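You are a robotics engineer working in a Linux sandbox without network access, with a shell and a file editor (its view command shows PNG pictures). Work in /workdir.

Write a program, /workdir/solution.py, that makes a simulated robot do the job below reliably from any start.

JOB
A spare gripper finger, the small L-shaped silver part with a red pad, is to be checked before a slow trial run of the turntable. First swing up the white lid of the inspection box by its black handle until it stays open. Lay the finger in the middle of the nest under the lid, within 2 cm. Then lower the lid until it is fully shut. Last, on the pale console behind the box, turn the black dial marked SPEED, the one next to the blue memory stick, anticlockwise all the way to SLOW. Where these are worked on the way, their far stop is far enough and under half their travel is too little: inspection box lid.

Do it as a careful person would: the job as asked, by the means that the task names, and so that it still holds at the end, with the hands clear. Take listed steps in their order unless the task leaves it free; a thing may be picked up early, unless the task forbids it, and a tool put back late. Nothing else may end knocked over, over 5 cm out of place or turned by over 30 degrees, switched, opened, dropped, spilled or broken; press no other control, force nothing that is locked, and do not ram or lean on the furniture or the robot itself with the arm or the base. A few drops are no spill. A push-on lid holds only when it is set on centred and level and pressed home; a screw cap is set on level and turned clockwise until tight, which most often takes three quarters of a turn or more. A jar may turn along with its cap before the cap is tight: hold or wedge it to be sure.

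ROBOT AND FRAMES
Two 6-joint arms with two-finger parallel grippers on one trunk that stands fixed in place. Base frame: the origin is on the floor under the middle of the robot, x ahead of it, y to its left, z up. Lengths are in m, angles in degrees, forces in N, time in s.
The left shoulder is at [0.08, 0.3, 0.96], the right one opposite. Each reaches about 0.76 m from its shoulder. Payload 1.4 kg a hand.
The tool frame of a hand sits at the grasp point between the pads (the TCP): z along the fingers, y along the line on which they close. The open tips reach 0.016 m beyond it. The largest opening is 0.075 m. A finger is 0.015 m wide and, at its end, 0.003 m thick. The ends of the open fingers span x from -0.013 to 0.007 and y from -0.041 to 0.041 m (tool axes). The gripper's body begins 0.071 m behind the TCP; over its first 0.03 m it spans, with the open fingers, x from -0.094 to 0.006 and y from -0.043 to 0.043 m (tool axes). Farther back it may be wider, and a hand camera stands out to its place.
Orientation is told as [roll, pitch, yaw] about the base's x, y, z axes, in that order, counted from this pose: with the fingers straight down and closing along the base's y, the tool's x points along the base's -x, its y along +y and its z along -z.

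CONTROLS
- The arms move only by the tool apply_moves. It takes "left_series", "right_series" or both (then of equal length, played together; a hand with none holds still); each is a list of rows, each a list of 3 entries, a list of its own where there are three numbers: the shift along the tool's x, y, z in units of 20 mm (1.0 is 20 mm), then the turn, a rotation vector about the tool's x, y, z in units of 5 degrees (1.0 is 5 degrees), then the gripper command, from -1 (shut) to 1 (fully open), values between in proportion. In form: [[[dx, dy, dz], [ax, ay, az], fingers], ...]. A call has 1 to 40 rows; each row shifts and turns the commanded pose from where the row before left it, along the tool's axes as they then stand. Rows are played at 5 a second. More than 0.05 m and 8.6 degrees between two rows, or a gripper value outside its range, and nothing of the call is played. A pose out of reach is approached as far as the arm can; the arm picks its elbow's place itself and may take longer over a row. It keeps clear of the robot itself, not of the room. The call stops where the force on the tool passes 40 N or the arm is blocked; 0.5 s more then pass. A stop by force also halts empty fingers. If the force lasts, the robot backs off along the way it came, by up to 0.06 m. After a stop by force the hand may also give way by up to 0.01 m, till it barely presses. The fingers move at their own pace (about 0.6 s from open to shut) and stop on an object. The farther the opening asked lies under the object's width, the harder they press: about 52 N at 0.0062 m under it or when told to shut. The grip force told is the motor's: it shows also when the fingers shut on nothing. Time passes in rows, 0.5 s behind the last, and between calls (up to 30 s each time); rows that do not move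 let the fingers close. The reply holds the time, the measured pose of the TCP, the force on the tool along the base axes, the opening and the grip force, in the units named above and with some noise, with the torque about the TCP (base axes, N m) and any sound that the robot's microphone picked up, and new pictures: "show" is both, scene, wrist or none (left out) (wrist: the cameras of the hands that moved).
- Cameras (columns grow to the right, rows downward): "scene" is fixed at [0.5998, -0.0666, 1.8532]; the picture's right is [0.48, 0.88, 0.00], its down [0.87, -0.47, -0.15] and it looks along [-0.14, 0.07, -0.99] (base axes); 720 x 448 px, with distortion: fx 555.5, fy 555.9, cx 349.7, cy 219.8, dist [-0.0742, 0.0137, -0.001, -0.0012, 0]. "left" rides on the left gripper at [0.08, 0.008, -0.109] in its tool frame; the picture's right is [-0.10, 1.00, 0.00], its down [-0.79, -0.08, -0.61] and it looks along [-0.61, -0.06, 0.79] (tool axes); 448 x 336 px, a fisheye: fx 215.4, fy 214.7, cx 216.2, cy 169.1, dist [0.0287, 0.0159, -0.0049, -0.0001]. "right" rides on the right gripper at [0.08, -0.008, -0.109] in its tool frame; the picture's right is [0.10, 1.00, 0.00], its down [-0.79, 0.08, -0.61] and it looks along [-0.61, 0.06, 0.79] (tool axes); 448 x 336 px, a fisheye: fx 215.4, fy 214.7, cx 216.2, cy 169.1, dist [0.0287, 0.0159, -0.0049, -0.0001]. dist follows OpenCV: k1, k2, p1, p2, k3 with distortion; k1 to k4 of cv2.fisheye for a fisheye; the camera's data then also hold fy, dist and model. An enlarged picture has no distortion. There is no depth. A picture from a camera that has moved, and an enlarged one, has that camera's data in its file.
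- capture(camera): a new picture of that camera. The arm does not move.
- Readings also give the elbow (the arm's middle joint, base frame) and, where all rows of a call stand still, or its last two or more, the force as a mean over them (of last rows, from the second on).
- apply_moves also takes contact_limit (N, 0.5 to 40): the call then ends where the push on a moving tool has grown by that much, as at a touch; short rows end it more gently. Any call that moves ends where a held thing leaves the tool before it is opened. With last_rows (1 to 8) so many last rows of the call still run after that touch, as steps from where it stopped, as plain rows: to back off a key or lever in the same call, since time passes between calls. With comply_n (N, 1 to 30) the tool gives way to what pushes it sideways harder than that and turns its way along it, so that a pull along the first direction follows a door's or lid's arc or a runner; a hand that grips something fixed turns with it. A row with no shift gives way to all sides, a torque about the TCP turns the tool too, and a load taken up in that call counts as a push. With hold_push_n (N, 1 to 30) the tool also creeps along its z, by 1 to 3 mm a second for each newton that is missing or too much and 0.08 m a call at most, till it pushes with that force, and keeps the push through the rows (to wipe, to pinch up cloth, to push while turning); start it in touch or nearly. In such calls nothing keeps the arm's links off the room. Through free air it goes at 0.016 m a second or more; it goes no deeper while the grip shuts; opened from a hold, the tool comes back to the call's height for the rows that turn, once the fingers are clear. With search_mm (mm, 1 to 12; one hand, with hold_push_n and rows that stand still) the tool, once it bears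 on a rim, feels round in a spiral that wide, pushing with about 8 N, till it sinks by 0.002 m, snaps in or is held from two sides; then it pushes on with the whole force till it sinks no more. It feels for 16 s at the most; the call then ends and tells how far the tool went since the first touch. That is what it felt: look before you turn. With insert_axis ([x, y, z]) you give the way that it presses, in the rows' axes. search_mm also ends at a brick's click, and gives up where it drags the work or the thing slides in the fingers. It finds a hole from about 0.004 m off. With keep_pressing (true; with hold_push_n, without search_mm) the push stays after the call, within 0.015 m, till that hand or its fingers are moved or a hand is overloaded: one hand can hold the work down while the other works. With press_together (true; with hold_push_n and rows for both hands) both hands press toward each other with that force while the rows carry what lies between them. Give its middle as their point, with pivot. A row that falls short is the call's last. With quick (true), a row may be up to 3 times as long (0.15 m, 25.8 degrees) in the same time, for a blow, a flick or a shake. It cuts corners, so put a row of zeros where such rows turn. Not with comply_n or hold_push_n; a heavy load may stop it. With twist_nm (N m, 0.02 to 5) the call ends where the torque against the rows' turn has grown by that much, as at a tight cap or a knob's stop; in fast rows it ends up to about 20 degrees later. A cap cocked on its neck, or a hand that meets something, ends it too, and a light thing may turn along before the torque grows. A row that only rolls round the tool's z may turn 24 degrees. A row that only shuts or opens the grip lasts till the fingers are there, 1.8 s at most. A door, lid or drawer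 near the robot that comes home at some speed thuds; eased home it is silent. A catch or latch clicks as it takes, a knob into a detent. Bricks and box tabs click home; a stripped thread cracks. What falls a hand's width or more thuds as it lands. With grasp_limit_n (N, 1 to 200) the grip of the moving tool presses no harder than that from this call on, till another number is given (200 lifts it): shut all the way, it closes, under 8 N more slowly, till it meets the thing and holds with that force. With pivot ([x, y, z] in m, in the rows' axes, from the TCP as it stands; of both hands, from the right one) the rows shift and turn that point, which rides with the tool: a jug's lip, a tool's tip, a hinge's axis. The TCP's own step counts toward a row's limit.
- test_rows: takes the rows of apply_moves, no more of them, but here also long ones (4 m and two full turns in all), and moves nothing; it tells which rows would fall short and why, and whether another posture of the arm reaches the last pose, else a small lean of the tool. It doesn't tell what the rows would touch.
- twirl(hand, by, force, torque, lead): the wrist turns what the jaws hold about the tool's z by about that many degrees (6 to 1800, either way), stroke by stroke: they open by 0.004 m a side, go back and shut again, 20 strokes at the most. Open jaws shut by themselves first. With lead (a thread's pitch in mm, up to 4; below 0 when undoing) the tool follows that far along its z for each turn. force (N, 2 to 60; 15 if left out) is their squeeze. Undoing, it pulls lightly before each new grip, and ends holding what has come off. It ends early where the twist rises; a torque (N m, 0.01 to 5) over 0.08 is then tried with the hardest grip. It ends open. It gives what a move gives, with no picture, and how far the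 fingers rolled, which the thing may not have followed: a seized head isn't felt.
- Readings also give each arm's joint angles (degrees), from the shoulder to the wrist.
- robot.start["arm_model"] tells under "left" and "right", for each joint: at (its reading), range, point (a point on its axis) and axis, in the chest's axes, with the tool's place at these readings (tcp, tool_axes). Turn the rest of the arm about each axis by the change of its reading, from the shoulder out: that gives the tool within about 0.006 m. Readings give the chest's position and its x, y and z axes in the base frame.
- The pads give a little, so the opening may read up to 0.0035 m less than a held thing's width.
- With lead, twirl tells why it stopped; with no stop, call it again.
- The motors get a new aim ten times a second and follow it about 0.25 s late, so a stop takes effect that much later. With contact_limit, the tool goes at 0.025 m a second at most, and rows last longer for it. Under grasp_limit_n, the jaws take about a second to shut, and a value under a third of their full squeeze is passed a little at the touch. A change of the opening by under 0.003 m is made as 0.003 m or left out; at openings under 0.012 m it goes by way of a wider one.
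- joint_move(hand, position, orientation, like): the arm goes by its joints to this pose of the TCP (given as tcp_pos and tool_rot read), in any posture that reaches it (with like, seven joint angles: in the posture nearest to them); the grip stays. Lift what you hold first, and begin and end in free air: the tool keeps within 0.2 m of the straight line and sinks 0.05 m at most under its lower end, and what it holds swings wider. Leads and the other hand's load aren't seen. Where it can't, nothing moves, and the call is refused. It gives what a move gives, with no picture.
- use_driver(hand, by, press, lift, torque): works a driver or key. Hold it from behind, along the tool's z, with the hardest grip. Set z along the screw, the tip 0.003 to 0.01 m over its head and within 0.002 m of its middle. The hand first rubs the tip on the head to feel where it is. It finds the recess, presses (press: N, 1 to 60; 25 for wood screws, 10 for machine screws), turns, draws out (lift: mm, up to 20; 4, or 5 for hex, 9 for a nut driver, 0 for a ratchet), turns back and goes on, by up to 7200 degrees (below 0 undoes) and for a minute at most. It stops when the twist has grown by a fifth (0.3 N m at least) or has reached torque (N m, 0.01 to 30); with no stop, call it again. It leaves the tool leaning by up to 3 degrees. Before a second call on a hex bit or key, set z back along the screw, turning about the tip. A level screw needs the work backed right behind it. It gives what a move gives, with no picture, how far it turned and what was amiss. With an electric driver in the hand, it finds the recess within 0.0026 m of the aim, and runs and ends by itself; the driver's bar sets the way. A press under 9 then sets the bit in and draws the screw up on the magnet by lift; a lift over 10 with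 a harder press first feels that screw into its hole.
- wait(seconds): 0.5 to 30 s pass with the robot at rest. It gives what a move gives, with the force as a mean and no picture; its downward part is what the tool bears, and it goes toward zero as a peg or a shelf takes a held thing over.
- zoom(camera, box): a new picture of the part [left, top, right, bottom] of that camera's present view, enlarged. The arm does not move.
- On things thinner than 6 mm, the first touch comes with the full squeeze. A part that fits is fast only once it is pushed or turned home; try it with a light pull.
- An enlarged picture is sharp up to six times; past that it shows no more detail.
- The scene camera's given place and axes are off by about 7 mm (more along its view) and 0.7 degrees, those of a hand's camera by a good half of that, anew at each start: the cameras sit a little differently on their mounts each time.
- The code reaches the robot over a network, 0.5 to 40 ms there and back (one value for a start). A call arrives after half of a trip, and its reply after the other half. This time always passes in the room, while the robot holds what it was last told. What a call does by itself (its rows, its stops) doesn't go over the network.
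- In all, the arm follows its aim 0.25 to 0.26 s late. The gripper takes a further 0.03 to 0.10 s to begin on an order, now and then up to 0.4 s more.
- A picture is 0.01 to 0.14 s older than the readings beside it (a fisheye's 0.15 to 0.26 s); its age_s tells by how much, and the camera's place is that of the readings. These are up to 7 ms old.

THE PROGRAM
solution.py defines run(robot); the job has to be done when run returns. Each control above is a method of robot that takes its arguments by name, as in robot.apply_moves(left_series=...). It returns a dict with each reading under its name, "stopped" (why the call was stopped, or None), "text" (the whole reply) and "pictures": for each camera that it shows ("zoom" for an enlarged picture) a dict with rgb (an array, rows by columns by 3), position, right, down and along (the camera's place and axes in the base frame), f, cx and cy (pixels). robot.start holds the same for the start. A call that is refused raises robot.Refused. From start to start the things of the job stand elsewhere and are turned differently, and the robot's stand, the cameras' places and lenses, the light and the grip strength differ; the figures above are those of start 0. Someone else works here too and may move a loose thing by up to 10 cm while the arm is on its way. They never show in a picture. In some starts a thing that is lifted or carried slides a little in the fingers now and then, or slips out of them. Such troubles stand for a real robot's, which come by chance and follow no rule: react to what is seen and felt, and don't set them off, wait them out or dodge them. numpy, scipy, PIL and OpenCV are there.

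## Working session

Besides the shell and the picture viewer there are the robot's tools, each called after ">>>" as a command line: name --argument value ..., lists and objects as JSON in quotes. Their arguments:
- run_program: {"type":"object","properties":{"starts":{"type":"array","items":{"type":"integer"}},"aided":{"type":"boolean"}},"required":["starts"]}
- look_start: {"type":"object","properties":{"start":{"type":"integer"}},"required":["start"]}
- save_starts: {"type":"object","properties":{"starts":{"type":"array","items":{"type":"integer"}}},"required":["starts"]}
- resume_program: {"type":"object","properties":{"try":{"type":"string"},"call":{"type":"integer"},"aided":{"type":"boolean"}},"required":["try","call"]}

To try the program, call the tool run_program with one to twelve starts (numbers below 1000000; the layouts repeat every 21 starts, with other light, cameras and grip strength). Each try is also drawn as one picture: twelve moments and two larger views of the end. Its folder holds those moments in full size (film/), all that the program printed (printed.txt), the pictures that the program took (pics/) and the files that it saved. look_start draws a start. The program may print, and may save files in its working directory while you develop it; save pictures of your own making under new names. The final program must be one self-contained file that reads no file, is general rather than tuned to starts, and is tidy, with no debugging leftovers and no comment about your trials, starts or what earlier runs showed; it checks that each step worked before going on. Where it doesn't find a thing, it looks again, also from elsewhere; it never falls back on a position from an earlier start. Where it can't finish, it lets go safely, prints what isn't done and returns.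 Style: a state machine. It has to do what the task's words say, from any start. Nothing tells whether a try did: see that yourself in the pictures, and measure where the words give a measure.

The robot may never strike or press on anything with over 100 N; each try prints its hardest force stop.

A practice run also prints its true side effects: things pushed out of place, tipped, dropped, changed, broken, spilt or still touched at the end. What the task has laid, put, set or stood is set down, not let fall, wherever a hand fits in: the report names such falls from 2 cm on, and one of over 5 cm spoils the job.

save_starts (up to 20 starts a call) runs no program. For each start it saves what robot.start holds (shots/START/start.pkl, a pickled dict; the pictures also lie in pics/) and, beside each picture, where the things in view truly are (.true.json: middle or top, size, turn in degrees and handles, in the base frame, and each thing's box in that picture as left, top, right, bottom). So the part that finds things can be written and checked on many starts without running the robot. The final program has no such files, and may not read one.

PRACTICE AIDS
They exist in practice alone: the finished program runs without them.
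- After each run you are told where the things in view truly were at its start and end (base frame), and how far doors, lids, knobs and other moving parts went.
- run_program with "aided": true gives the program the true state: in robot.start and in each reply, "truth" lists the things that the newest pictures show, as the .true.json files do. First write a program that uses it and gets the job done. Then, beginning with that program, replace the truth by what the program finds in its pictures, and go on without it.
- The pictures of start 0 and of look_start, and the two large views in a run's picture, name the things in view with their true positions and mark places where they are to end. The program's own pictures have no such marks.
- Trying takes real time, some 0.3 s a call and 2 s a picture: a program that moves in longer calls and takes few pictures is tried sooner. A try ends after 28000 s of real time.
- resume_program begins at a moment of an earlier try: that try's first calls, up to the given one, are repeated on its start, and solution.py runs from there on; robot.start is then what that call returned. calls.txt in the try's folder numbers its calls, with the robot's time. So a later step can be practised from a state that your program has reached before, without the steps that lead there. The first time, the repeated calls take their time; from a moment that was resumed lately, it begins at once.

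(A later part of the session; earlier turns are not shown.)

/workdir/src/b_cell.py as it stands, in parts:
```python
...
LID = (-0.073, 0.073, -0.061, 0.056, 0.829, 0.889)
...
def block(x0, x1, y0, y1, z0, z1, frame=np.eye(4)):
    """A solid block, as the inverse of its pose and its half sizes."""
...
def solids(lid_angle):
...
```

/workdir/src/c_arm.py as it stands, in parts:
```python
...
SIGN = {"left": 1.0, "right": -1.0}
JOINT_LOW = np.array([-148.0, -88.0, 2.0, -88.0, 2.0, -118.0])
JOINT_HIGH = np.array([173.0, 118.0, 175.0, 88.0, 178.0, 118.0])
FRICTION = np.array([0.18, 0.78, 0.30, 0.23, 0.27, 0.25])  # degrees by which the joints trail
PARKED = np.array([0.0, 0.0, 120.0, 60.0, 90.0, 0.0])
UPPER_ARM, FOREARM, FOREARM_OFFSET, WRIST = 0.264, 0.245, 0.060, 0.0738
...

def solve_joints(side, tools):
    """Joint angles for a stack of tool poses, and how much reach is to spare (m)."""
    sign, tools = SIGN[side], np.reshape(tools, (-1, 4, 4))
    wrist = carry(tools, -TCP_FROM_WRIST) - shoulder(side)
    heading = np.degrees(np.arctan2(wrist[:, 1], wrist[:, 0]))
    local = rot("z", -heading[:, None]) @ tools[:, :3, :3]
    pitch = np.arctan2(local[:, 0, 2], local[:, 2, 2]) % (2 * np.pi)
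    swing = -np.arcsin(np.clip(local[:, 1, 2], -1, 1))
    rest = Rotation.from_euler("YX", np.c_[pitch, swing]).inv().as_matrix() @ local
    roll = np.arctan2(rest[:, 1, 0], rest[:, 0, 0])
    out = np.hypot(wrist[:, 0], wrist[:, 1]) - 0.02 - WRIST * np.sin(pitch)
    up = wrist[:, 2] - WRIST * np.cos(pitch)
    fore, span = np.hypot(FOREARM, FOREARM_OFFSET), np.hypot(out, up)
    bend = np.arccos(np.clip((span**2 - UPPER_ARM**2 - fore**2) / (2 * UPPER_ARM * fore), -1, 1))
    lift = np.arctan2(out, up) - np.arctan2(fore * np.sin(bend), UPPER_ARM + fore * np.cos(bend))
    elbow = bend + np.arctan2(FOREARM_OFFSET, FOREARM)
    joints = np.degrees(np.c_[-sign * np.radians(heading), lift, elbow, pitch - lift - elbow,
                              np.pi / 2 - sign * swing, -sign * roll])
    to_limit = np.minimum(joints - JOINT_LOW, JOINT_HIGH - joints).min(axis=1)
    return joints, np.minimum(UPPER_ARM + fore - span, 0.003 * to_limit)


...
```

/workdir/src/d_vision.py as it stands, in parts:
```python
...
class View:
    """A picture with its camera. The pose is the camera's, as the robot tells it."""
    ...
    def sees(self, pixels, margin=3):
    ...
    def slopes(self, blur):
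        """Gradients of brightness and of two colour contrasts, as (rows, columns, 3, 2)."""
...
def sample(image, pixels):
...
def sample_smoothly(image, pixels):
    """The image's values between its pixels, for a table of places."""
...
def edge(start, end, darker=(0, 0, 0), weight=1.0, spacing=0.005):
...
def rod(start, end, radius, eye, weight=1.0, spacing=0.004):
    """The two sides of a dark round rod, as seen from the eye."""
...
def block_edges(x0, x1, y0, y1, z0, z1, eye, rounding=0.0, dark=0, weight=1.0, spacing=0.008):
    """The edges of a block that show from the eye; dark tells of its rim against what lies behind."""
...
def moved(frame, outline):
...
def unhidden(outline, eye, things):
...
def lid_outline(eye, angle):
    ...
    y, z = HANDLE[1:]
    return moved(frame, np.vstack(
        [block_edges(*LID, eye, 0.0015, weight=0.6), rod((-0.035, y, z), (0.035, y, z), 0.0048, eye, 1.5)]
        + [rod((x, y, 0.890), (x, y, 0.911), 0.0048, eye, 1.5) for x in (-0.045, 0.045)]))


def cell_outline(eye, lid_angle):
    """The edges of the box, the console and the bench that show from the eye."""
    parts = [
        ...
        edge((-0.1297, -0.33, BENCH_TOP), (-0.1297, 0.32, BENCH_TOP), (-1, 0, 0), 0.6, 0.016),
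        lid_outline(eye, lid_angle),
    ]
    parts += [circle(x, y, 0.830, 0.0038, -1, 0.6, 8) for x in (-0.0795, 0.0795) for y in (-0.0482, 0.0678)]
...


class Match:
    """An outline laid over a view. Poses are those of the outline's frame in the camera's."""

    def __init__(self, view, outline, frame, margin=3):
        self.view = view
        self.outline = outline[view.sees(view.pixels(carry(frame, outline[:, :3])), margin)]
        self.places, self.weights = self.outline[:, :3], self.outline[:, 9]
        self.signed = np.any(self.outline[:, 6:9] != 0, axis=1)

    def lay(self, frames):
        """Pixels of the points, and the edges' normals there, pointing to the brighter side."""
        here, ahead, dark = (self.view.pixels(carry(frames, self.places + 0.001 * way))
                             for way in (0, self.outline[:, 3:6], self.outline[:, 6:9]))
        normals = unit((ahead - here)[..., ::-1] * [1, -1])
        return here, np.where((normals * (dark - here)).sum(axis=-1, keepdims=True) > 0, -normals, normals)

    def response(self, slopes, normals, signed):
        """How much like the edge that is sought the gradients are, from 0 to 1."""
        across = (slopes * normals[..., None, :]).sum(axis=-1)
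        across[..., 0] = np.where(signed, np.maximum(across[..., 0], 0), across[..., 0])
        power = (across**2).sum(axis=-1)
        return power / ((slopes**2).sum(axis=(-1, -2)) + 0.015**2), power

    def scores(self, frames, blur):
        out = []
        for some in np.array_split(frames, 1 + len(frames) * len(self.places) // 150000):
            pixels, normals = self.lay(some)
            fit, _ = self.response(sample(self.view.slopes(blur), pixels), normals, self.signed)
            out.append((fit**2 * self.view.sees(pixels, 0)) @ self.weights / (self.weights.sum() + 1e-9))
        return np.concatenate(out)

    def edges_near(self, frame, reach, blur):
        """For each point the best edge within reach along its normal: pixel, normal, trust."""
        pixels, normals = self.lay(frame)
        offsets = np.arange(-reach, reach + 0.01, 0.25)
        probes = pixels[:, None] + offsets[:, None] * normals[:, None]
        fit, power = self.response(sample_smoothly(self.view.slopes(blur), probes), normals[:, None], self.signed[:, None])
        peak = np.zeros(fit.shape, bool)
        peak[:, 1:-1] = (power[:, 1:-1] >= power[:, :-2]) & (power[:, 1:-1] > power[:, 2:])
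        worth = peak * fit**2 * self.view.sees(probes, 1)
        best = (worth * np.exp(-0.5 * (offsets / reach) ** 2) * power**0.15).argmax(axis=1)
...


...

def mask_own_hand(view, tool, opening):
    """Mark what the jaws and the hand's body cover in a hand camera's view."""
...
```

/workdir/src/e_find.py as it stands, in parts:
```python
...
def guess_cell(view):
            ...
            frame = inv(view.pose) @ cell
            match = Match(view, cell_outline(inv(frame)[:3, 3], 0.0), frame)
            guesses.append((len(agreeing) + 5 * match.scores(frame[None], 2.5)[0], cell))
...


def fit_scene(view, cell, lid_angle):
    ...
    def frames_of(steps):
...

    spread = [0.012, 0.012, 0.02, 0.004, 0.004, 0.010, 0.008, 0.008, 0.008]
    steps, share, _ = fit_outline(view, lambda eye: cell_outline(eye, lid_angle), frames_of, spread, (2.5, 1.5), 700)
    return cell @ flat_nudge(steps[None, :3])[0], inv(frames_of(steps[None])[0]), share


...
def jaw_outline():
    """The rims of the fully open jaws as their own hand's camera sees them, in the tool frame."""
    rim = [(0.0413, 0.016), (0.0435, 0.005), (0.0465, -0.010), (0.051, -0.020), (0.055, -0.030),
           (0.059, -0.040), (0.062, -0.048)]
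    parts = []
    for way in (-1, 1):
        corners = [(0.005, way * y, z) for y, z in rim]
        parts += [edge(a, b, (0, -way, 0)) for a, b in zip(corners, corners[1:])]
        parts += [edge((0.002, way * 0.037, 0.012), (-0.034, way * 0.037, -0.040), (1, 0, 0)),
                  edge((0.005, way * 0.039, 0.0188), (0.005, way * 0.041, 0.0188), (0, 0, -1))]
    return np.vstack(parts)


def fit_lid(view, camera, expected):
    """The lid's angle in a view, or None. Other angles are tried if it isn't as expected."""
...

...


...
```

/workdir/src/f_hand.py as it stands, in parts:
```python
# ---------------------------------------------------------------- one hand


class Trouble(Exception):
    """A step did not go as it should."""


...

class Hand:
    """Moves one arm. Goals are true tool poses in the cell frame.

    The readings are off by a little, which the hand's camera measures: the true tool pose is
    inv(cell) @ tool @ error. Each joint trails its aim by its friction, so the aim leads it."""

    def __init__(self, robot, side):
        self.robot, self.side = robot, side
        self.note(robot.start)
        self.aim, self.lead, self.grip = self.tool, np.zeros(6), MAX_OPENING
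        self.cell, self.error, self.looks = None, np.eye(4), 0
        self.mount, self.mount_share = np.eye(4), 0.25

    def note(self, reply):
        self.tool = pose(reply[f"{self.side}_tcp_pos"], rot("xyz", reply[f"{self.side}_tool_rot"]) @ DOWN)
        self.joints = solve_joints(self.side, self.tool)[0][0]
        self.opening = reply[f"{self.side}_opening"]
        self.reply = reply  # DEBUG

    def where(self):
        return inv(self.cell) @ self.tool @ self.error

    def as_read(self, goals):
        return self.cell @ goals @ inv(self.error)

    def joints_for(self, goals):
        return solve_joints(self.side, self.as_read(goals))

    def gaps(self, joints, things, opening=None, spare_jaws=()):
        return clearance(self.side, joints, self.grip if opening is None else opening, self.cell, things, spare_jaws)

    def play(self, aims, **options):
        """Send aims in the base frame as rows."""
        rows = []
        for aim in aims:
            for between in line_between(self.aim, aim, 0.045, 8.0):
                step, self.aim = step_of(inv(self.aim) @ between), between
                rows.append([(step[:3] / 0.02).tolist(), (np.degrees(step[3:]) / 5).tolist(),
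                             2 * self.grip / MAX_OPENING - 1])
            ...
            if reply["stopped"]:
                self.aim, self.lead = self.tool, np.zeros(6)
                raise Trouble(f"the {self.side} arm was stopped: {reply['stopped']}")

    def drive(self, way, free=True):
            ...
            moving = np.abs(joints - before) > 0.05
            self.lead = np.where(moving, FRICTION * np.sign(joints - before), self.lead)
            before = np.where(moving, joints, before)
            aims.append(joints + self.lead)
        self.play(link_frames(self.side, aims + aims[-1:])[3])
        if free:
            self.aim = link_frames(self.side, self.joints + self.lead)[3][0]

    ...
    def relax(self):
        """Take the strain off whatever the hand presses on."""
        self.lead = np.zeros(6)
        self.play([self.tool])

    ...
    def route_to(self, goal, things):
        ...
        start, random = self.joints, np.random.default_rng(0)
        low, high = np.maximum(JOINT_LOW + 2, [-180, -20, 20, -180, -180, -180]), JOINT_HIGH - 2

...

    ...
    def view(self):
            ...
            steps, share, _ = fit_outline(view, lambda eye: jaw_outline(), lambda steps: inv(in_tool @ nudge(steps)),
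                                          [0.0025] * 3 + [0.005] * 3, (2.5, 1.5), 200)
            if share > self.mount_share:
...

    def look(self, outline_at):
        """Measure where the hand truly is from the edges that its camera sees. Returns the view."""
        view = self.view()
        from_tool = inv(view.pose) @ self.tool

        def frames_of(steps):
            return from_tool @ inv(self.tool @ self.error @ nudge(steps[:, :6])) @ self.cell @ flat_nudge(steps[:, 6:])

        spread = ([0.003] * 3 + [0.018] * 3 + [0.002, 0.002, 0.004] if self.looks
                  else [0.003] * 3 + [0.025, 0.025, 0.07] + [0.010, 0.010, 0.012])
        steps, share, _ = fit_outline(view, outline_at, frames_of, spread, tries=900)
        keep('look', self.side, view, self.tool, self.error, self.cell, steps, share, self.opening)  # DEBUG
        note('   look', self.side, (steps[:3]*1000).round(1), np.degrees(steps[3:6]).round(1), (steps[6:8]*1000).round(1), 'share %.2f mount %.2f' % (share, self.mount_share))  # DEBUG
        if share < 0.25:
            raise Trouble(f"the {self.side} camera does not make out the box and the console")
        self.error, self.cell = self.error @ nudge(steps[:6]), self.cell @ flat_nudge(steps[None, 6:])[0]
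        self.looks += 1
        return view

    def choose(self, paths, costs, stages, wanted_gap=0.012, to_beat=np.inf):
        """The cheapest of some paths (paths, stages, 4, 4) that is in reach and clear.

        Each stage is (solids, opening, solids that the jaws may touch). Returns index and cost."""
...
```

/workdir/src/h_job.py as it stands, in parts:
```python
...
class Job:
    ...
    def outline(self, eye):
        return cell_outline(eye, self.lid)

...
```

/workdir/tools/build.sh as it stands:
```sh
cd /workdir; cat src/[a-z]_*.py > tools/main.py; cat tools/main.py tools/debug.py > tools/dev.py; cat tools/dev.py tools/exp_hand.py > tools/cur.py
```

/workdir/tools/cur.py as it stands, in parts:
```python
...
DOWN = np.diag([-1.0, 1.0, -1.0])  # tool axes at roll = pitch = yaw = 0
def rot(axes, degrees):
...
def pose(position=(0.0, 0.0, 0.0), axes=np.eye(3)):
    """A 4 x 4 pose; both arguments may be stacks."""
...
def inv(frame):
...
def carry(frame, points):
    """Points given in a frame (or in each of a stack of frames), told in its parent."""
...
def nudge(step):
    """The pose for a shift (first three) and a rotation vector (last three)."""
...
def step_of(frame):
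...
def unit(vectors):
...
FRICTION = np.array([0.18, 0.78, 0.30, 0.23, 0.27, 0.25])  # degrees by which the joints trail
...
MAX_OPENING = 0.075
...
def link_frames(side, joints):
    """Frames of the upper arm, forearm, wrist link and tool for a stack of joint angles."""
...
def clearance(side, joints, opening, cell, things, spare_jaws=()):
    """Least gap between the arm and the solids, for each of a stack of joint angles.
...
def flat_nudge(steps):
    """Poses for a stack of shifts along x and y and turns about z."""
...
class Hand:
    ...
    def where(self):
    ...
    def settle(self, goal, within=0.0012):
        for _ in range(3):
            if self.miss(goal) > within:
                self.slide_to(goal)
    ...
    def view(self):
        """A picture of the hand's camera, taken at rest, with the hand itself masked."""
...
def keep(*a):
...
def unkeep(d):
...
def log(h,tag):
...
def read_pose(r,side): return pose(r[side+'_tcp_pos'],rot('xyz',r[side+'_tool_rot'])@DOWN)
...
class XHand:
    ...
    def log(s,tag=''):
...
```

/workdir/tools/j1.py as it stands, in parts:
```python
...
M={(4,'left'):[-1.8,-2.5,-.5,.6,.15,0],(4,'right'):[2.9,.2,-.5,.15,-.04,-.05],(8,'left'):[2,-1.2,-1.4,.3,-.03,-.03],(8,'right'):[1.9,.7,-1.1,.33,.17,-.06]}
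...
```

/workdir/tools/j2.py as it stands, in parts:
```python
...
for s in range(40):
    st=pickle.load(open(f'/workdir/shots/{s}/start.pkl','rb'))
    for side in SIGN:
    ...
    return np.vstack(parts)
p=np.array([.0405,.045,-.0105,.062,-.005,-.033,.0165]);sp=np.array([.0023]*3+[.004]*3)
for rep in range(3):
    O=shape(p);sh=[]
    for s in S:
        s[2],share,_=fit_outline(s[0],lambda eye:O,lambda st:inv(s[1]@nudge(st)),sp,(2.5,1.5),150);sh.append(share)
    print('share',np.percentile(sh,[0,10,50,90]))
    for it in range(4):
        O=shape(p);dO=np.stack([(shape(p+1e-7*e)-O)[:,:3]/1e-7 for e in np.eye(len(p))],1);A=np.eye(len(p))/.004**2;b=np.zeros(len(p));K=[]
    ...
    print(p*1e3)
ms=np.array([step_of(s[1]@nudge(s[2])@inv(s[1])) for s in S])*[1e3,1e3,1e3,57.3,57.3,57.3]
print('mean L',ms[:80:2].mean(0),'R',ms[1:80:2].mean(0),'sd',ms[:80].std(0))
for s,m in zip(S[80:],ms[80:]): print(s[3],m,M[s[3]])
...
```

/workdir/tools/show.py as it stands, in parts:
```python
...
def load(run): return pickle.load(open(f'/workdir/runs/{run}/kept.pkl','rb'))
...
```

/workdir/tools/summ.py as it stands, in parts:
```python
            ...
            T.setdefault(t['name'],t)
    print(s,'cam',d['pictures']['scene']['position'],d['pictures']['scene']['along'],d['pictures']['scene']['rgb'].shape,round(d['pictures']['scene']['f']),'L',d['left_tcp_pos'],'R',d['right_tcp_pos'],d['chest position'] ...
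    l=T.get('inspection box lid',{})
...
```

View /workdir/view/a.png

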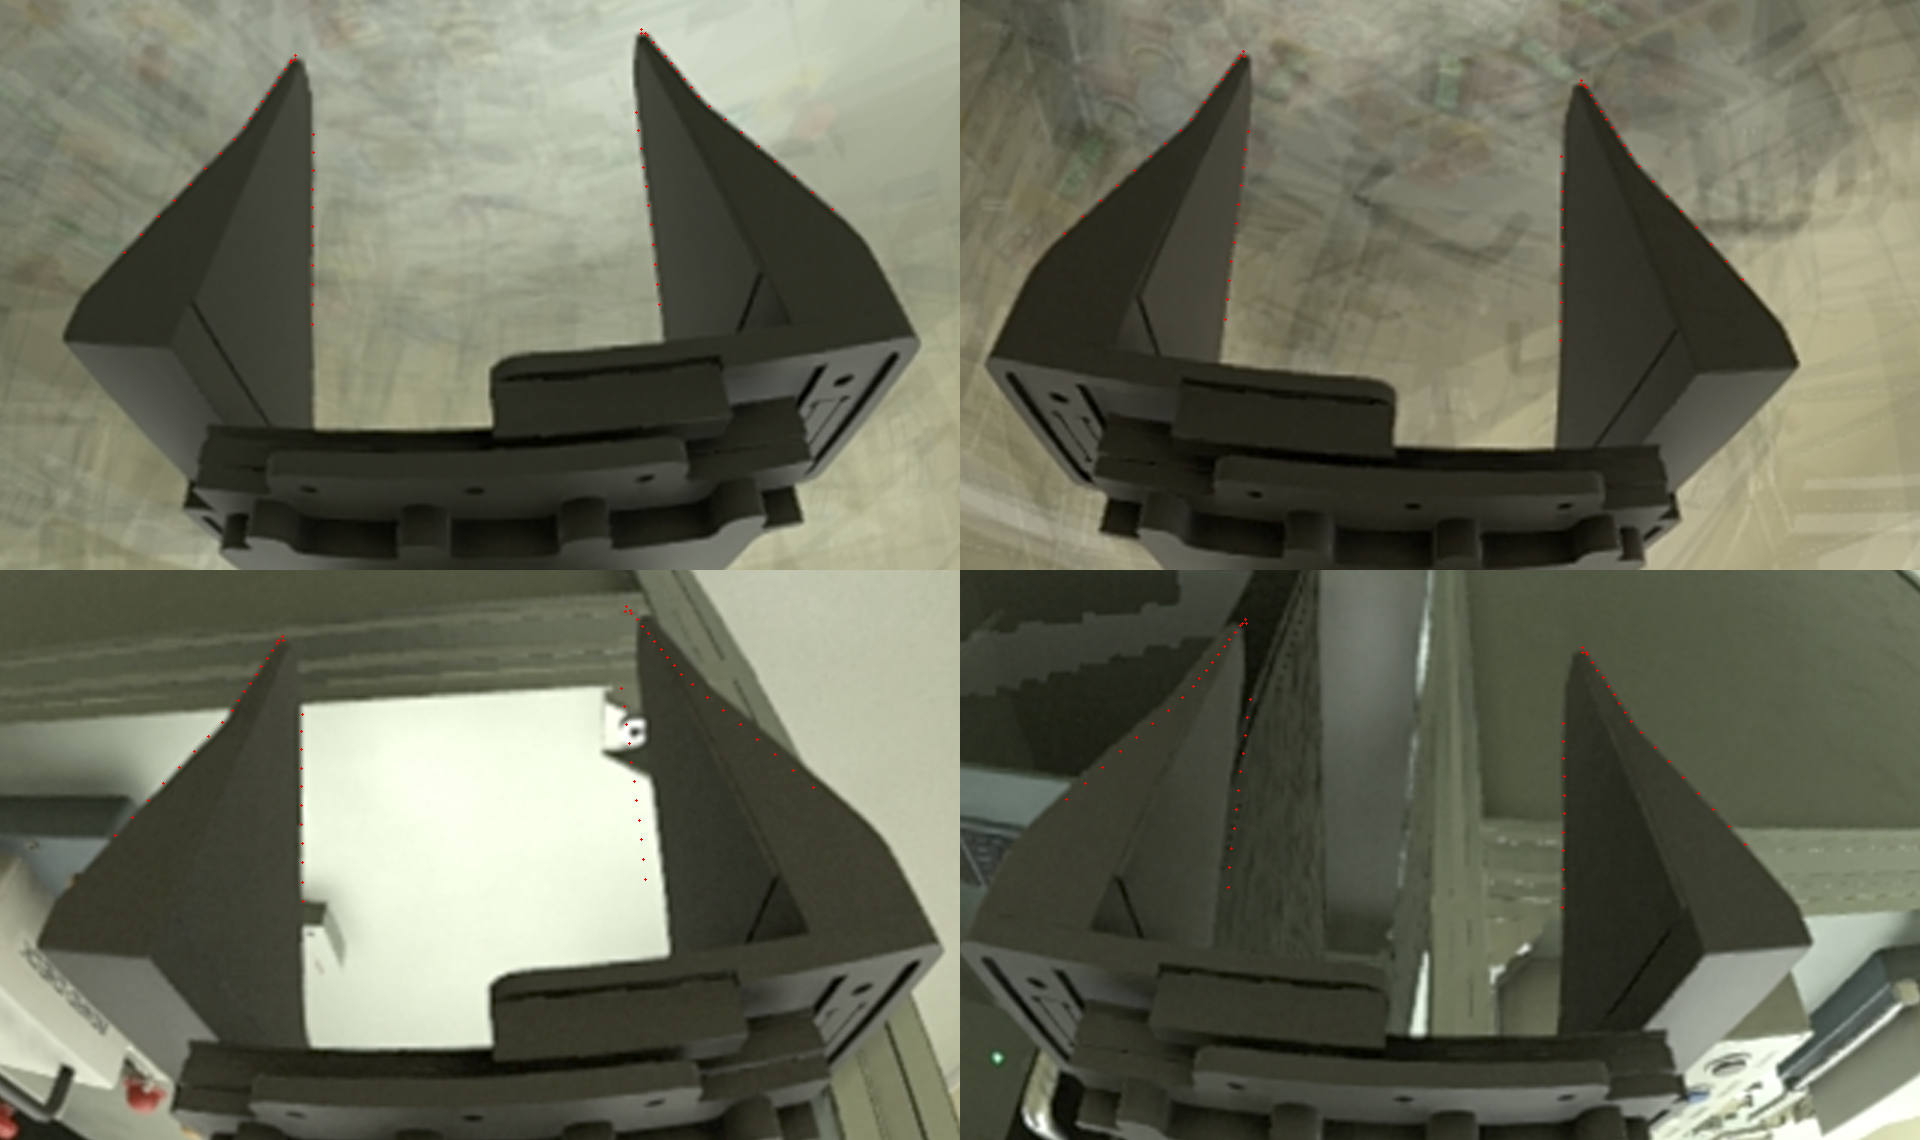

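```bash
cd /workdir && python - <<'E'
s=open('tools/j2.py').read()
s=s.replace("sp,(2.5,1.5),150);sh.append(share)","sp,(4,2.5,1.5),1200);sh.append(share)")
s=s.replace("for rep in range(3):","ALL=S\nfor rep in range(3):\n    S=ALL")
s=s.replace("    for it in range(4):","    S=[s for s,x in zip(S,sh) if x>np.percentile(sh,35)]\n    for it in range(6):")
s=s.replace("p=np.array([.0405,.045,-.0105,.062,-.005,-.033,.0165])","p=np.array([.0405,.045,-.0115,.061,-.006,-.035,.0155])")
s=s.replace("ms=np.array([step_of","good=np.array(sh)>np.percentile(sh,35);S=ALL\nms=np.array([step_of")
s=s.replace("print('mean L',ms[:80:2].mean(0),'R',ms[1:80:2].mean(0),'sd',ms[:80].std(0))","print('mean L',ms[:80:2][good[:80:2]].mean(0),'R',ms[1:80:2][good[1:80:2]].mean(0),'sd',ms[good].std(0),np.round(sh,2))")
open('tools/j2.py','w').write(s)
E
cd tools && export OMP_NUM_THREADS=1 OPENBLAS_NUM_THREADS=1 && time timeout 560 python j2.py | tail -19
```

```text
 [-58.05 -71.39 -60.  ]] [[  6.23  63.88 -60.  ]
 [-39.01  62.37 -60.  ]]
share [0.2  0.29 0.37 0.52]
[ 38.46  44.01 -14.91  57.65  -9.94 -36.99  11.3 ]
share [0.17 0.32 0.44 0.62]
[ 38.37  43.85 -14.86  57.48 -10.74 -37.45  11.28]
share [0.18 0.3  0.44 0.61]
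[ 38.52  43.96 -14.54  57.71 -10.68 -37.44  11.69]
mean L [-2.87 -0.05  0.6  -0.03 -0.06 -0.03] R [-1.57  0.15 -1.38  0.04 -0.01 -0.08] sd [2.87 2.78 2.73 0.17 0.13 0.15] [0.54 0.46 0.39 0.39 0.55 0.37 0.4  0.36 0.51 0.4  0.47 0.33 0.55 0.54 0.51 0.3  0.62 0.34 0.59 0.36 0.48 0.37 0.55 0.35 0.57 0.43 0.51 0.32 0.58 0.39 0.66 0.44 0.44 0.37 0.6  0.35 0.59 0.3  0.3
 0.34 0.28 0.47 0.52 0.5  0.55 0.47 0.38 0.41 0.38 0.21 0.57 0.4  0.59 0.34 0.55 0.23 0.42 0.36 0.62 0.35 0.55 0.18 0.6  0.39 0.53 0.22 0.59 0.47 0.61 0.43 0.6  0.3  0.62 0.36 0.37 0.3  0.51 0.34
 0.57 0.38 0.64 0.74 0.73 0.75]
(4, 'left') [-3.37 -4.68 -0.4   0.51  0.11 -0.27] [-1.8, -2.5, -0.5, 0.6, 0.15, 0]
(4, 'right') [ 1.61 -0.35 -1.29  0.1   0.   -0.23] [2.9, 0.2, -0.5, 0.15, -0.04, -0.05]
(8, 'left') [-2.07 -2.67  1.5   0.1   0.12 -0.09] [2, -1.2, -1.4, 0.3, -0.03, -0.03]
(8, 'right') [-0.46  0.32 -2.45  0.08 -0.1   0.03] [1.9, 0.7, -1.1, 0.33, 0.17, -0.06]
(4, 'left') [-3.31 -3.    0.27  0.4   0.04 -0.38]
(4, 'right') [-0.68  1.6   2.65  0.03  0.11 -0.16]
(8, 'left') [-1.29 -4.23  1.65  0.09  0.13 -0.09]
(8, 'right') [-1.27  1.89 -1.26 -0.04 -0.04 -0.03]
real	2m25.755s
user	2m9.825s
sys	0m15.884s
```

```bash
cd /workdir && python - <<'E'
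import pickle,numpy as np
print({tuple(np.round(pickle.load(open(f'shots/{s}/start.pkl','rb'))['chest position'],3)) for s in range(40)})
p='src/c_arm.py';s=open(p).read()
s=s.replace('''FRICTION = np.array([0.18, 0.78, 0.30, 0.23, 0.27, 0.25])  # degrees by which the joints trail
''','''FRICTION = np.array([0.18, 0.78, 0.30, 0.23, 0.27, 0.25])  # degrees by which the motors trail their aim
PLAY = np.array([0.16, 0.0, 0.0, 0.0, 0.0, 0.08])  # degrees by which the links trail the motors
''')
s=s.replace('''def solve_joints(side, tools):
    """Joint angles for a stack of tool poses, and how much reach is to spare (m)."""''','''def solve_joints(side, tools, offsets=0.0):
    """Joint angles for a stack of tool poses, and how much reach is to spare (m).

    The offsets tell how far the joints' ranges are shifted."""''')
s=s.replace("to_limit = np.minimum(joints - JOINT_LOW, JOINT_HIGH - joints).min(axis=1)","to_limit = np.minimum(joints - offsets - JOINT_LOW, JOINT_HIGH + offsets - joints).min(axis=1)")
open(p,'w').write(s)

p='src/d_vision.py';s=open(p).read()
s=s.replace('''        lid_outline(eye, lid_angle),
''','')
s=s.replace('"""The edges of the box, the console and the bench that show from the eye."""','"""The edges of the box\'s base, the console and the bench that show from the eye."""')
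s=s.replace('''    return moved(frame, np.vstack(
        [block_edges(*LID, eye, 0.0015, weight=0.6), rod((-0.035, y, z), (0.035, y, z), 0.0048, eye, 1.5)]
        + [rod((x, y, 0.890), (x, y, 0.911), 0.0048, eye, 1.5) for x in (-0.045, 0.045)]))
''','''    handle = np.vstack([rod((-0.035, y, z), (0.035, y, z), 0.0048, eye, 1.5)]
                       + [rod((x, y, 0.890), (x, y, 0.911), 0.0048, eye, 1.5) for x in (-0.045, 0.045)])
    return moved(frame, np.vstack([block_edges(*LID, eye, 0.0015, weight=0.6), unhidden(handle, eye, [block(*LID)])]))
''')
s=s.replace('''class Match:''','''def whole_outline(eye, lid_angle):
    things = solids(lid_angle)
    return np.vstack([cell_outline(eye, lid_angle),
                      unhidden(lid_outline(eye, lid_angle), eye, [things["base"], things["console"]])])


class Match:''')
a=s.index('class Match:');b=s.index('def mask_own_hand')
s=s[:a]+'''class Match:
    """An outline laid over a view. Poses are those of the outline's frame in the camera's."""

    def __init__(self, view, outline, frame):
        outline = outline[view.sees(view.pixels(carry(frame, outline[:, :3])))]
        self.view, self.places, self.weights = view, outline[:, :3], outline[:, 9]
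        self.signed = np.any(outline[:, 6:9] != 0, axis=1)
        self.pixels, ahead, dark = (view.pixels(carry(frame, self.places + 0.001 * way))
                                    for way in (0, outline[:, 3:6], outline[:, 6:9]))
        normals = unit((ahead - self.pixels)[:, ::-1] * [1, -1])
        to_dark = (normals * (dark - self.pixels)).sum(axis=1, keepdims=True) > 0
        self.normals = np.where(to_dark, -normals, normals).astype(np.float32)

    def response(self, slopes):
        """How much like the edges that are sought these gradients are (0 to 1), and how strong."""
        across = slopes[..., 0] * self.normals[:, :1] + slopes[..., 1] * self.normals[:, 1:]
        across[..., 0] *= (across[..., 0] > 0) | ~self.signed
        power = np.einsum("...k,...k", across, across)
        return (power / (np.einsum("...kl,...kl", slopes, slopes) + 0.015**2)) ** 2, power

    def scores(self, frames, blur):
        """How well the outline fits at each of some poses near its own."""
        out = []
        for some in np.array_split(frames, 1 + len(frames) * len(self.places) // 30000):
            pixels = self.view.pixels(carry(some, self.places))
            likeness, _ = self.response(sample(self.view.slopes(blur), pixels))
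            out.append(likeness @ self.weights / (self.weights.sum() + 1e-9))
        return np.concatenate(out)

    def edges_near(self, reach, blur):
        """For each point the best edge within reach along its normal, and the trust in it."""
        offsets = np.arange(-reach, reach + 0.01, 0.25)[:, None]
        probes = self.pixels + offsets[:, None] * self.normals
        likeness, power = self.response(sample_smoothly(self.view.slopes(blur), probes))
        peak = np.zeros(power.shape, bool)
        peak[1:-1] = (power[1:-1] >= power[:-2]) & (power[1:-1] > power[2:])
        trust = peak * likeness * self.view.sees(probes, 1)
        best = (trust * np.exp(-0.5 * (offsets / reach) ** 2) * power**0.15).argmax(axis=0), np.arange(len(self.places))
        return probes[best], trust[best]


def fit_outline(view, outline_at, frames_of, spread, blurs=(4.0, 2.5, 1.5), tries=1500):
    """Lay an outline on a view: a search from coarse to fine, then least squares on its edges.

    frames_of turns a stack of unknowns into poses of the outline in the camera's frame, and
    outline_at gives the outline for an eye. spread tells how far from zero the unknowns are to be
    expected: one by one, or as their covariance. Returns the unknowns, the share of the outline
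    that was found, and the unknowns' new covariance."""
    scale = np.diag(spread) if np.ndim(spread) == 1 else np.linalg.cholesky(spread)
    size, random = len(scale), np.random.default_rng(0)

    def frames_at(guesses):
        return frames_of(np.atleast_2d(guesses) @ scale.T)

    def refine(guess):
        outline = outline_at(inv(frames_at(guess)[0])[:3, 3])
        for reach, blur in ((5.0, 1.2), (3.0, 0.8), (2.0, 0.8)):
            match = Match(view, outline, frames_at(guess)[0])
            if len(match.places) < 12:
                return guess, 0.0, np.eye(size)
            targets, trust = match.edges_near(reach, blur)
            for _ in range(5):
                pixels = view.pixels(carry(frames_at(guess + 1e-3 * np.eye(size + 1, size, -1)), match.places))
                misses = ((pixels - targets) * match.normals).sum(axis=-1)
                miss, slope = misses[0], (misses[1:] - misses[0]).T * 1e3
                hold = trust / (1 + (miss / (0.35 * reach)) ** 2) ** 2
                weights = hold * match.weights / 1.5**2
                normal = slope.T @ (weights[:, None] * slope) + np.eye(size)
                guess = guess - np.linalg.solve(normal, slope.T @ (weights * miss) + guess)
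        return guess, hold @ match.weights / match.weights.sum(), np.linalg.inv(normal)

    pool, width = np.zeros((1, size)), 1.2
    for blur in np.repeat(blurs, 2):
        frame = frames_at(pool[0])[0]
        match = Match(view, outline_at(inv(frame)[:3, 3]), frame)
        pool = np.vstack([pool, pool[random.integers(len(pool), size=tries)] + width * random.standard_normal((tries, size))])
        worth = match.scores(frames_at(pool), blur) - 0.003 * (pool**2).sum(axis=1)
        pool, width = pool[np.argsort(-worth)[:24]], width * 0.55
    guess, share, doubt = max(map(refine, (pool[0], pool[6], pool[20], np.zeros(size))), key=lambda fit: fit[1])
    return scale @ guess, share, scale @ doubt @ scale.T


'''+s[b:]
open(p,'w').write(s)

p='src/e_find.py';s=open(p).read()
s=s.replace("cell_outline(inv(frame)[:3, 3], 0.0)","whole_outline(inv(frame)[:3, 3], 0.0)").replace("lambda eye: cell_outline(eye, lid_angle)","lambda eye: whole_outline(eye, lid_angle)")
a=s.index('    rim = [(0.0413');b=s.index('def fit_lid')
s=s[:a]+'''    parts = []
    for way in (-1, 1):
        rim = [(0.006, way * y, z) for y, z in ((0.0405, 0.015), (0.0453, -0.0114), (0.0594, -0.0448))]
        parts += [edge(a, b, (0, -way, 0), spacing=0.003) for a, b in zip(rim, rim[1:])]
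        parts += [edge((-0.0085, way * 0.0375, 0.0103), (-0.0352, way * 0.0375, -0.0297), (0, way, 0), spacing=0.004),
                  edge((0.006, way * 0.0385, 0.0156), (0.006, way * 0.0402, 0.0156), (0, 0, -1))]
    return np.vstack(parts)


'''+s[b:]
open(p,'w').write(s)
E
sh tools/build.sh
cat > tools/j3.py <<'E'
from show import *
from j1 import M
import time
np.set_printoptions(suppress=True,linewidth=200,precision=1)
def fit(v,it):
    st,sh,_=fit_outline(v,lambda eye:jaw_outline(),lambda s:inv(it@nudge(s)),[0.0025]*3+[0.004]*3,tries=1500)
    return np.r_[step_of(it@nudge(st)@inv(it))[:3]*1e3,sh*100]
for run in (4,8):
  st=pickle.load(open(f'/workdir/shots/{run}/start.pkl','rb'))
  for side in SIGN:
    O=[o for o in pickle.load(open(f'/workdir/runs/009_start{run}/out.pkl','rb')) if o['side']==side]
    it=inv(read_pose(st,side))@View(st['pictures'][side]).pose
    def mv(pics):
        v=View(st['pictures'][side]);v.rgb=np.exp(np.mean([np.log(p['rgb']+8.) for p in pics],0))-8;return v
    t=time.time();print(run,side,'all',fit(mv([o['w'] for o in O]),it),M[run,side][:3],time.time()-t)
    print('  single',*[fit(mv([o['w']]),it) for o in O[:7]])
    print('  +start',*[fit(mv([o['w'],st['pictures'][side]]),it) for o in O[:7]])
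    print('  three ',*[fit(mv([o['w'],O[k-1]['w'],st['pictures'][side]]),it) for k,o in enumerate(O[:7])])
E
cd tools && export OMP_NUM_THREADS=1 OPENBLAS_NUM_THREADS=1 && time timeout 560 python j3.py
```

```text
{(np.float64(0.0), np.float64(0.0), np.float64(0.96))}
4 left all [-0.8 -2.5 -0.1 61.1] [-1.8, -2.5, -0.5] 1.0770528316497803
  single [-1.2 -2.3 -0.1 44.6] [-1.  -2.4 -1.1 51.6] [-1.  -2.4  0.2 59.9] [-0.7 -2.5 -0.4 59.4] [-0.8 -2.5 -0.2 56.5] [-0.6 -2.6 -0.2 60.3] [-0.9 -2.5  0.5 53.3]
  +start [-1.1 -2.5  0.  52.2] [-1.  -2.5 -0.4 49.9] [-1.1 -2.5  0.4 62.3] [-1.  -2.5  0.3 57.7] [-1.  -2.5  0.4 57.4] [-0.9 -2.5  0.3 59.1] [-1.1 -2.5  0.9 57.1]
  three  [-1.  -2.5  0.2 55.7] [-1.1 -2.5 -0.3 54.6] [-1.  -2.5 -0.1 57.4] [-1.  -2.5  0.3 62.7] [-0.9 -2.5  0.2 59.5] [-0.8 -2.5 -0.  59.6] [-0.9 -2.5 -0.  62.3]
4 right all [ 3.7  0.2  0.2 69. ] [2.9, 0.2, -0.5] 0.673245906829834
  single [ 3.9  0.1 -0.7 70.6] [ 3.9  0.1 -0.4 67.7] [ 3.5  0.2  0.3 39.8] [ 4.   0.1 -0.5 69.7] [ 1.4 -1.4  1.1 22.6] [ 4.   0.1 -0.6 71.3] [ 1.8  1.5  1.6 30.5]
  +start [ 3.9  0.1 -0.4 69.1] [ 3.8  0.1  0.2 64.1] [ 3.5  0.3  0.1 38.6] [ 3.8  0.1  0.1 67. ] [ 4.1  0.4 -0.1 34.9] [ 4.   0.1 -0.3 67.9] [ 1.9  1.5  1.7 38. ]
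  three  [ 3.9 -0.  -0.  65.1] [ 3.9  0.1 -0.3 73.4] [ 3.8  0.1  0.1 50.1] [ 3.9  0.1 -0.  55.1] [ 3.9  0.3 -0.1 58.2] [ 3.9  0.3  0.1 64.4] [ 3.9  0.  -0.  54.6]
8 left all [ 1.3 -3.9  1.3 82.8] [2, -1.2, -1.4] 1.0755953788757324
  single [ 1.1 -3.6  0.5 48. ] [ 1.3 -3.7 -0.  44.7] [ 1.4 -3.8  0.8 74. ] [ 1.4 -3.8  1.  74.1] [ 1.2 -3.9  1.1 67.8] [ 1.4 -3.9  1.1 76.4] [ 1.2 -3.9  1.4 57.6]
  +start [ 1.2 -3.9  1.2 55.9] [ 1.2 -3.9  1.  56. ] [ 1.1 -3.9  1.4 78. ] [ 1.2 -3.9  1.4 74.6] [ 1.1 -3.9  1.5 74.9] [ 1.2 -4.   1.6 79.5] [ 1.1 -3.9  1.7 67.4]
  three  [ 1.3 -3.9  1.3 75.2] [ 1.2 -3.8  0.9 56.1] [ 1.3 -3.9  1.2 75.3] [ 1.3 -3.8  1.2 80. ] [ 1.2 -3.9  1.3 77. ] [ 1.2 -3.9  1.5 81.1] [ 1.2 -3.9  1.6 80.2]
8 right all [ 1.9  1.3 -1.2 71.6] [1.9, 0.7, -1.1] 0.7300090789794922
  single [ 1.7  1.  -1.1 71.2] [ 2.   1.1 -1.9 70.4] [ 1.4  1.5 -1.  42.3] [ 2.1  1.1 -2.1 77.2] [-0.4 -0.4 -0.2 17.8] [ 2.   1.1 -1.9 73. ] [ 0.1  2.6 -0.4 34.4]
  +start [ 1.8  1.  -0.9 68.4] [ 2.   1.1 -1.4 71.5] [ 0.5  2.  -0.1 42. ] [ 2.1  1.1 -1.7 75.5] [ 2.   1.4 -1.  28.1] [ 1.9  1.  -1.2 70.5] [-0.   2.6 -0.1 37.4]
  three  [ 2.   1.  -1.5 65.4] [ 1.9  1.1 -1.4 75.1] [ 1.6  1.3 -0.9 51.8] [ 1.7  1.3 -0.9 50.9] [ 1.9  1.4 -0.9 60.5] [ 2.   1.4 -1.1 56.8] [ 1.7  1.  -0.3 51.9]
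real	0m48.824s
user	0m44.739s
sys	0m3.742s
```

```bash
cd /workdir && python - <<'E'
p='src/f_hand.py';s=open(p).read()
a=s.index('class Hand:');b=s.index('    def play(self')
s=s[:a]+'''class Hand:
    """Moves one arm. Goals are true tool poses in the cell frame.

    Each joint's reading is off by a little. The hand's camera measures these offsets together
    with the cell's pose. Each joint also trails its aim by friction and play, so the aim leads it."""

    # How far the offsets (degrees) and the cell's pose (m, m, rad) are in doubt at first, and how
    # much the offsets change from one posture to the next.
    FIRST_DOUBT = np.diag([0.7, 0.8, 1.0, 1.2, 1.3, 4.0, 0.009, 0.009, 0.01]) ** 2
    DRIFT = np.diag([0.10, 0.15, 0.15, 0.25, 0.25, 0.3, 0.0003, 0.0003, 0.0005]) ** 2

    def __init__(self, robot, side):
        self.robot, self.side = robot, side
        self.note(robot.start)
        self.aim, self.trend, self.grip = self.tool, np.zeros(6), MAX_OPENING
        self.cell, self.offsets, self.doubt, self.measured = None, np.zeros(6), self.FIRST_DOUBT, False
        self.mount, self.mount_share = np.eye(4), 0.35

    def note(self, reply):
        self.tool = pose(reply[f"{self.side}_tcp_pos"], rot("xyz", reply[f"{self.side}_tool_rot"]) @ DOWN)
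        self.reading = solve_joints(self.side, self.tool)[0][0]
        self.opening = reply[f"{self.side}_opening"]
        self.reply = reply  # DEBUG

    @property
    def joints(self):
        return self.reading + self.offsets - PLAY * self.trend

    def where(self):
        return inv(self.cell) @ link_frames(self.side, self.joints)[3][0]

    def joints_for(self, goals):
        return solve_joints(self.side, self.cell @ goals, self.offsets)

    def gaps(self, joints, things, opening=None, spare_jaws=()):
        return clearance(self.side, joints, self.grip if opening is None else opening, self.cell, things, spare_jaws)

'''+s[b:]
s=s.replace("self.aim, self.lead = self.tool, np.zeros(6)","self.aim, self.trend = self.tool, np.zeros(6)")
s=s.replace('''            self.lead = np.where(moving, FRICTION * np.sign(joints - before), self.lead)
            before = np.where(moving, joints, before)
            aims.append(joints + self.lead)
''','''            self.trend = np.where(moving, np.sign(joints - before), self.trend)
            before = np.where(moving, joints, before)
            aims.append(joints - self.offsets + (FRICTION + PLAY) * self.trend)
''')
s=s.replace("self.joints + self.lead)[3][0]","self.reading + FRICTION * self.trend)[3][0]")
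s=s.replace('''        self.lead = np.zeros(6)
        self.play([self.tool])''','''        self.trend = np.zeros(6)
        self.play([self.tool])''')
s=s.replace("low, high = np.maximum(JOINT_LOW + 2, [-180, -20, 20, -180, -180, -180]), JOINT_HIGH - 2","low = np.maximum(JOINT_LOW + self.offsets + 2, [-180, -20, 20, -180, -180, -180])\n        high = JOINT_HIGH + self.offsets - 2")
s=s.replace("[0.0025] * 3 + [0.005] * 3, (2.5, 1.5), 200)","[0.0025] * 3 + [0.004] * 3)")
a=s.index('    def look(self');b=s.index('    def choose')
s=s[:a]+'''    def look(self, outline_at):
        """Measure where the hand truly is from the edges that its camera sees. Returns the view."""
        view = self.view()
        from_tool = inv(view.pose) @ self.tool

        def frames_of(steps):
            tools = link_frames(self.side, self.joints + steps[:, :6])[3]
            return from_tool @ inv(tools) @ self.cell @ flat_nudge(steps[:, 6:])

        steps, share, doubt = fit_outline(view, outline_at, frames_of, self.doubt + self.DRIFT,
                                          tries=800 if self.measured else 3000)
        keep('look', self.side, view, self.tool, self.joints, self.cell, steps, share, self.opening, frames_of(steps[None])[0], frames_of(0 * steps[None])[0])  # DEBUG
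        before = self.where()  # DEBUG
        if share > LOOK_SHARE:
            self.offsets, self.cell = self.offsets + steps[:6], self.cell @ flat_nudge(steps[None, 6:])[0]
            self.doubt, self.measured = doubt, True
        note('   look', self.side, 'moved', ((self.where() - before)[:3, 3] * 1000).round(1), 'dq', self.offsets.round(1), 'share %.2f mount %.2f' % (share, self.mount_share))  # DEBUG
        if not self.measured:
            raise Trouble(f"the {self.side} camera does not make out the box and the console")
        return view

'''+s[b:]
s=s.replace('''class Trouble(Exception):''','''LOOK_SHARE = 0.27


class Trouble(Exception):''').replace('one hand\n\n\nLOOK','one hand\n\nLOOK')
open(p,'w').write(s)
p='src/h_job.py';s=open(p).read()
s=s.replace("return cell_outline(eye, self.lid)","return whole_outline(eye, self.lid)")
open(p,'w').write(s)
E
sh tools/build.sh
cat > tools/l1.py <<'E'
# first-look robustness: random prior errors on pictures with known camera poses
from show import *
import time
np.set_printoptions(suppress=True,linewidth=200,precision=1)
def cases():
    D=pickle.load(open('/workdir/runs/014_start4/data.pkl','rb'));_,Fs=pickle.load(open('/workdir/tools/bb.pkl','rb'))
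    for i,(d,F) in enumerate(zip(D,Fs)):
        if d['side']!='scene': yield 'b%d'%i,d['side'],unkeep(d['views'][0]),d['tool'],F,94 if d['lid'] else 0,pose([.59,.066,0])
    R=pickle.load(open('/workdir/tools/k1.pkl','rb'));O=[o for s in(4,8) for o in pickle.load(open(f'/workdir/runs/009_start{s}/out.pkl','rb'))]
    for i,(r,o) in enumerate(zip(R,O)):
        if i<24 or i%2: continue
        v=View(o['w']);mask_own_hand(v,r['tool'],.075)
        yield 'k%d'%i,r['side'],v,r['tool'],inv(r['cam'])@pose([.59,.066,0]),0,pose([.59,.066,0])
if __name__=='__main__':
  rnd=np.random.default_rng(1);tries=int(sys.argv[1])
  for name,side,v,tool,F,lid,cell in cases():
    ft=inv(v.pose)@tool;true=inv(F)@ft;q=solve_joints(side,cell@true)[0][0];out=[];t=time.time()
    for rep in range(4):
        e=1.3*np.sqrt(np.diag(Hand.FIRST_DOUBT))*rnd.standard_normal(9)
        fo=lambda s:ft@inv(link_frames(side,q+e[:6]+s[:,:6])[3])@cell@flat_nudge(e[6:]+s[:,6:])
        s,share,_=fit_outline(v,lambda eye:whole_outline(eye,lid),fo,Hand.FIRST_DOUBT,tries=tries)
        out.append('%.2f %4.1f'%(share,1e3*np.linalg.norm((inv(fo(s[None])[0])@ft-true)[:3,3])))
    print(name,'down %.2f'%inv(F)[2,2],' | '.join(out),'%.1fs'%((time.time()-t)/4),flush=True)
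E
cd tools && export OMP_NUM_THREADS=1 OPENBLAS_NUM_THREADS=1 && time timeout 560 python l1.py 2000
```

```text
b1 down -0.44 0.48  0.4 | 0.48  0.4 | 0.48  0.7 | 0.49  0.5 1.4s
b2 down -0.33 0.44  0.6 | 0.44  0.6 | 0.44  0.6 | 0.44  0.5 1.4s
b3 down -0.18 0.27  3.5 | 0.25  7.1 | 0.24  5.0 | 0.25  4.2 2.0s
b4 down -0.08 0.29  6.8 | 0.29  6.8 | 0.32  0.6 | 0.27  2.8 2.0s
b5 down -0.75 0.54  1.1 | 0.52  1.3 | 0.53  1.8 | 0.53  1.2 1.0s
b6 down -0.07 0.37  2.6 | 0.36  1.7 | 0.37  2.2 | 0.40  0.3 1.6s
b7 down -0.21 0.38  1.2 | 0.37  0.6 | 0.38  1.7 | 0.34  2.6 1.2s
b8 down -0.73 0.44  1.3 | 0.42  2.1 | 0.39  2.8 | 0.43  1.0 1.3s
b9 down -0.16 0.55  0.3 | 0.54  0.5 | 0.54  0.2 | 0.53  0.2 1.4s
b10 down -0.21 0.38  0.6 | 0.38  0.6 | 0.37  0.7 | 0.38  0.7 1.8s
b12 down -0.74 0.41  1.3 | 0.43  1.7 | 0.40  2.8 | 0.44  4.2 0.8s
b13 down -0.18 0.43  0.3 | 0.44  0.3 | 0.42  1.1 | 0.44  0.2 1.7s
b14 down -0.05 0.42  0.6 | 0.42  0.2 | 0.42  0.5 | 0.43  0.9 1.1s
b15 down -0.63 0.45  0.9 | 0.47  1.1 | 0.46  1.4 | 0.45  0.4 1.2s
b16 down -0.41 0.53  0.5 | 0.52  0.3 | 0.53  0.8 | 0.52  0.9 1.2s
b17 down -0.62 0.51  0.3 | 0.50  1.2 | 0.50  0.3 | 0.49  0.3 1.4s
k24 down -0.57 0.38  0.5 | 0.38  0.3 | 0.36  1.4 | 0.38  0.9 2.3s
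k26 down -0.19 0.36  0.2 | 0.35  2.4 | 0.36  0.6 | 0.36  0.3 1.8s
k28 down -0.35 0.34  1.6 | 0.33  2.2 | 0.33  2.2 | 0.33  1.0 2.1s
k30 down -0.35 0.36  0.8 | 0.37  1.0 | 0.36  1.1 | 0.37  1.2 2.4s
k32 down -0.29 0.34  1.7 | 0.35  2.6 | 0.38  1.9 | 0.37  1.9 2.0s
k34 down -0.31 0.57 12.0 | 0.52 10.6 | 0.22 30.1 | 0.52 19.8 0.7s
k36 down -0.63 0.35  3.3 | 0.34  2.5 | 0.37  0.5 | 0.38  0.3 1.6s
k38 down -0.45 0.36  0.7 | 0.36  1.2 | 0.37  3.7 | 0.36  1.3 1.8s
k40 down -0.38 0.46  1.5 | 0.47  0.4 | 0.46  1.5 | 0.43  3.1 2.4s
k42 down -0.17 0.45  1.4 | 0.48  0.7 | 0.47  1.5 | 0.48  0.4 1.7s
k44 down -0.15 0.45  0.4 | 0.47  0.2 | 0.45  0.7 | 0.47  0.4 2.2s
k46 down -0.20 0.49  0.4 | 0.41  3.1 | 0.50  0.2 | 0.48  1.3 1.5s
real	3m3.369s
user	3m1.984s
sys	0m1.342s
```

```bash
cd /workdir && python - <<'E'
p='src/d_vision.py';s=open(p).read()
s=s.replace("for reach, blur in ((5.0, 1.2), (3.0, 0.8), (2.0, 0.8)):","for reach, blur in ((6.0, 1.2), (5.0, 1.2), (4.0, 0.8), (3.0, 0.8), (3.0, 0.8), (2.0, 0.8), (2.0, 0.8)):")
s=s.replace("            for _ in range(5):\n                pixels","            for _ in range(3):\n                pixels").replace("weights = hold * match.weights / 1.5**2","weights = hold * match.weights")
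open(p,'w').write(s)
E
sh tools/build.sh; cd tools && export OMP_NUM_THREADS=1 OPENBLAS_NUM_THREADS=1 && time timeout 560 python l1.py 2000
```

```text
b1 down -0.44 0.49  0.3 | 0.49  0.4 | 0.48  0.5 | 0.49  0.4 2.3s
b2 down -0.33 0.44  0.6 | 0.44  0.6 | 0.45  0.6 | 0.44  0.5 1.9s
b3 down -0.18 0.27  3.5 | 0.26  3.9 | 0.26  3.7 | 0.26  3.6 3.1s
b4 down -0.08 0.32  0.7 | 0.31  0.5 | 0.32  0.8 | 0.32  0.6 2.8s
b5 down -0.75 0.54  1.1 | 0.52  1.0 | 0.54  1.3 | 0.53  1.0 1.4s
b6 down -0.07 0.38  1.7 | 0.40  0.3 | 0.39  0.4 | 0.41  0.4 1.8s
b7 down -0.21 0.39  1.4 | 0.38  1.1 | 0.39  1.6 | 0.36  2.4 1.7s
b8 down -0.73 0.44  1.1 | 0.44  1.5 | 0.42  1.6 | 0.43  1.0 1.9s
b9 down -0.16 0.55  0.2 | 0.55  0.3 | 0.55  0.1 | 0.55  0.1 1.6s
b10 down -0.21 0.39  0.7 | 0.38  0.5 | 0.39  0.7 | 0.38  0.8 2.6s
b12 down -0.74 0.41  1.2 | 0.42  1.4 | 0.42  3.1 | 0.48  4.1 1.4s
b13 down -0.18 0.44  0.3 | 0.43  0.2 | 0.43  0.6 | 0.43  0.3 2.0s
b14 down -0.05 0.43  0.3 | 0.43  0.5 | 0.42  0.5 | 0.43  0.8 1.4s
b15 down -0.63 0.46  0.8 | 0.47  0.8 | 0.46  1.0 | 0.47  0.6 1.3s
b16 down -0.41 0.53  0.6 | 0.53  0.5 | 0.52  0.7 | 0.52  0.8 1.2s
b17 down -0.62 0.52  0.4 | 0.51  0.8 | 0.51  0.3 | 0.51  0.3 1.4s
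k24 down -0.57 0.38  0.3 | 0.38  0.2 | 0.37  0.8 | 0.38  0.6 2.1s
k26 down -0.19 0.37  0.2 | 0.37  1.3 | 0.37  0.4 | 0.37  0.3 1.6s
k28 down -0.35 0.34  1.1 | 0.34  1.5 | 0.34  1.6 | 0.33  0.6 1.7s
k30 down -0.35 0.37  0.5 | 0.37  0.4 | 0.37  0.6 | 0.37  0.4 2.2s
k32 down -0.29 0.35  1.8 | 0.36  2.3 | 0.36  1.2 | 0.36  1.2 1.8s
k34 down -0.31 0.57 10.0 | 0.52 10.9 | 0.22 28.8 | 0.52 15.8 0.7s
k36 down -0.63 0.37  0.5 | 0.37  1.1 | 0.37  0.2 | 0.38  0.1 1.5s
k38 down -0.45 0.38  0.5 | 0.38  0.6 | 0.37  2.0 | 0.37  0.8 1.4s
k40 down -0.38 0.46  1.0 | 0.46  0.3 | 0.46  1.0 | 0.45  2.0 1.9s
k42 down -0.17 0.47  0.5 | 0.48  0.5 | 0.48  1.0 | 0.48  0.3 1.5s
k44 down -0.15 0.47  0.3 | 0.47  0.2 | 0.46  0.4 | 0.47  0.2 2.4s
k46 down -0.20 0.50  0.3 | 0.49  0.9 | 0.50  0.2 | 0.49  0.1 1.9s
real	3m23.152s
user	3m22.352s
sys	0m0.736s
```

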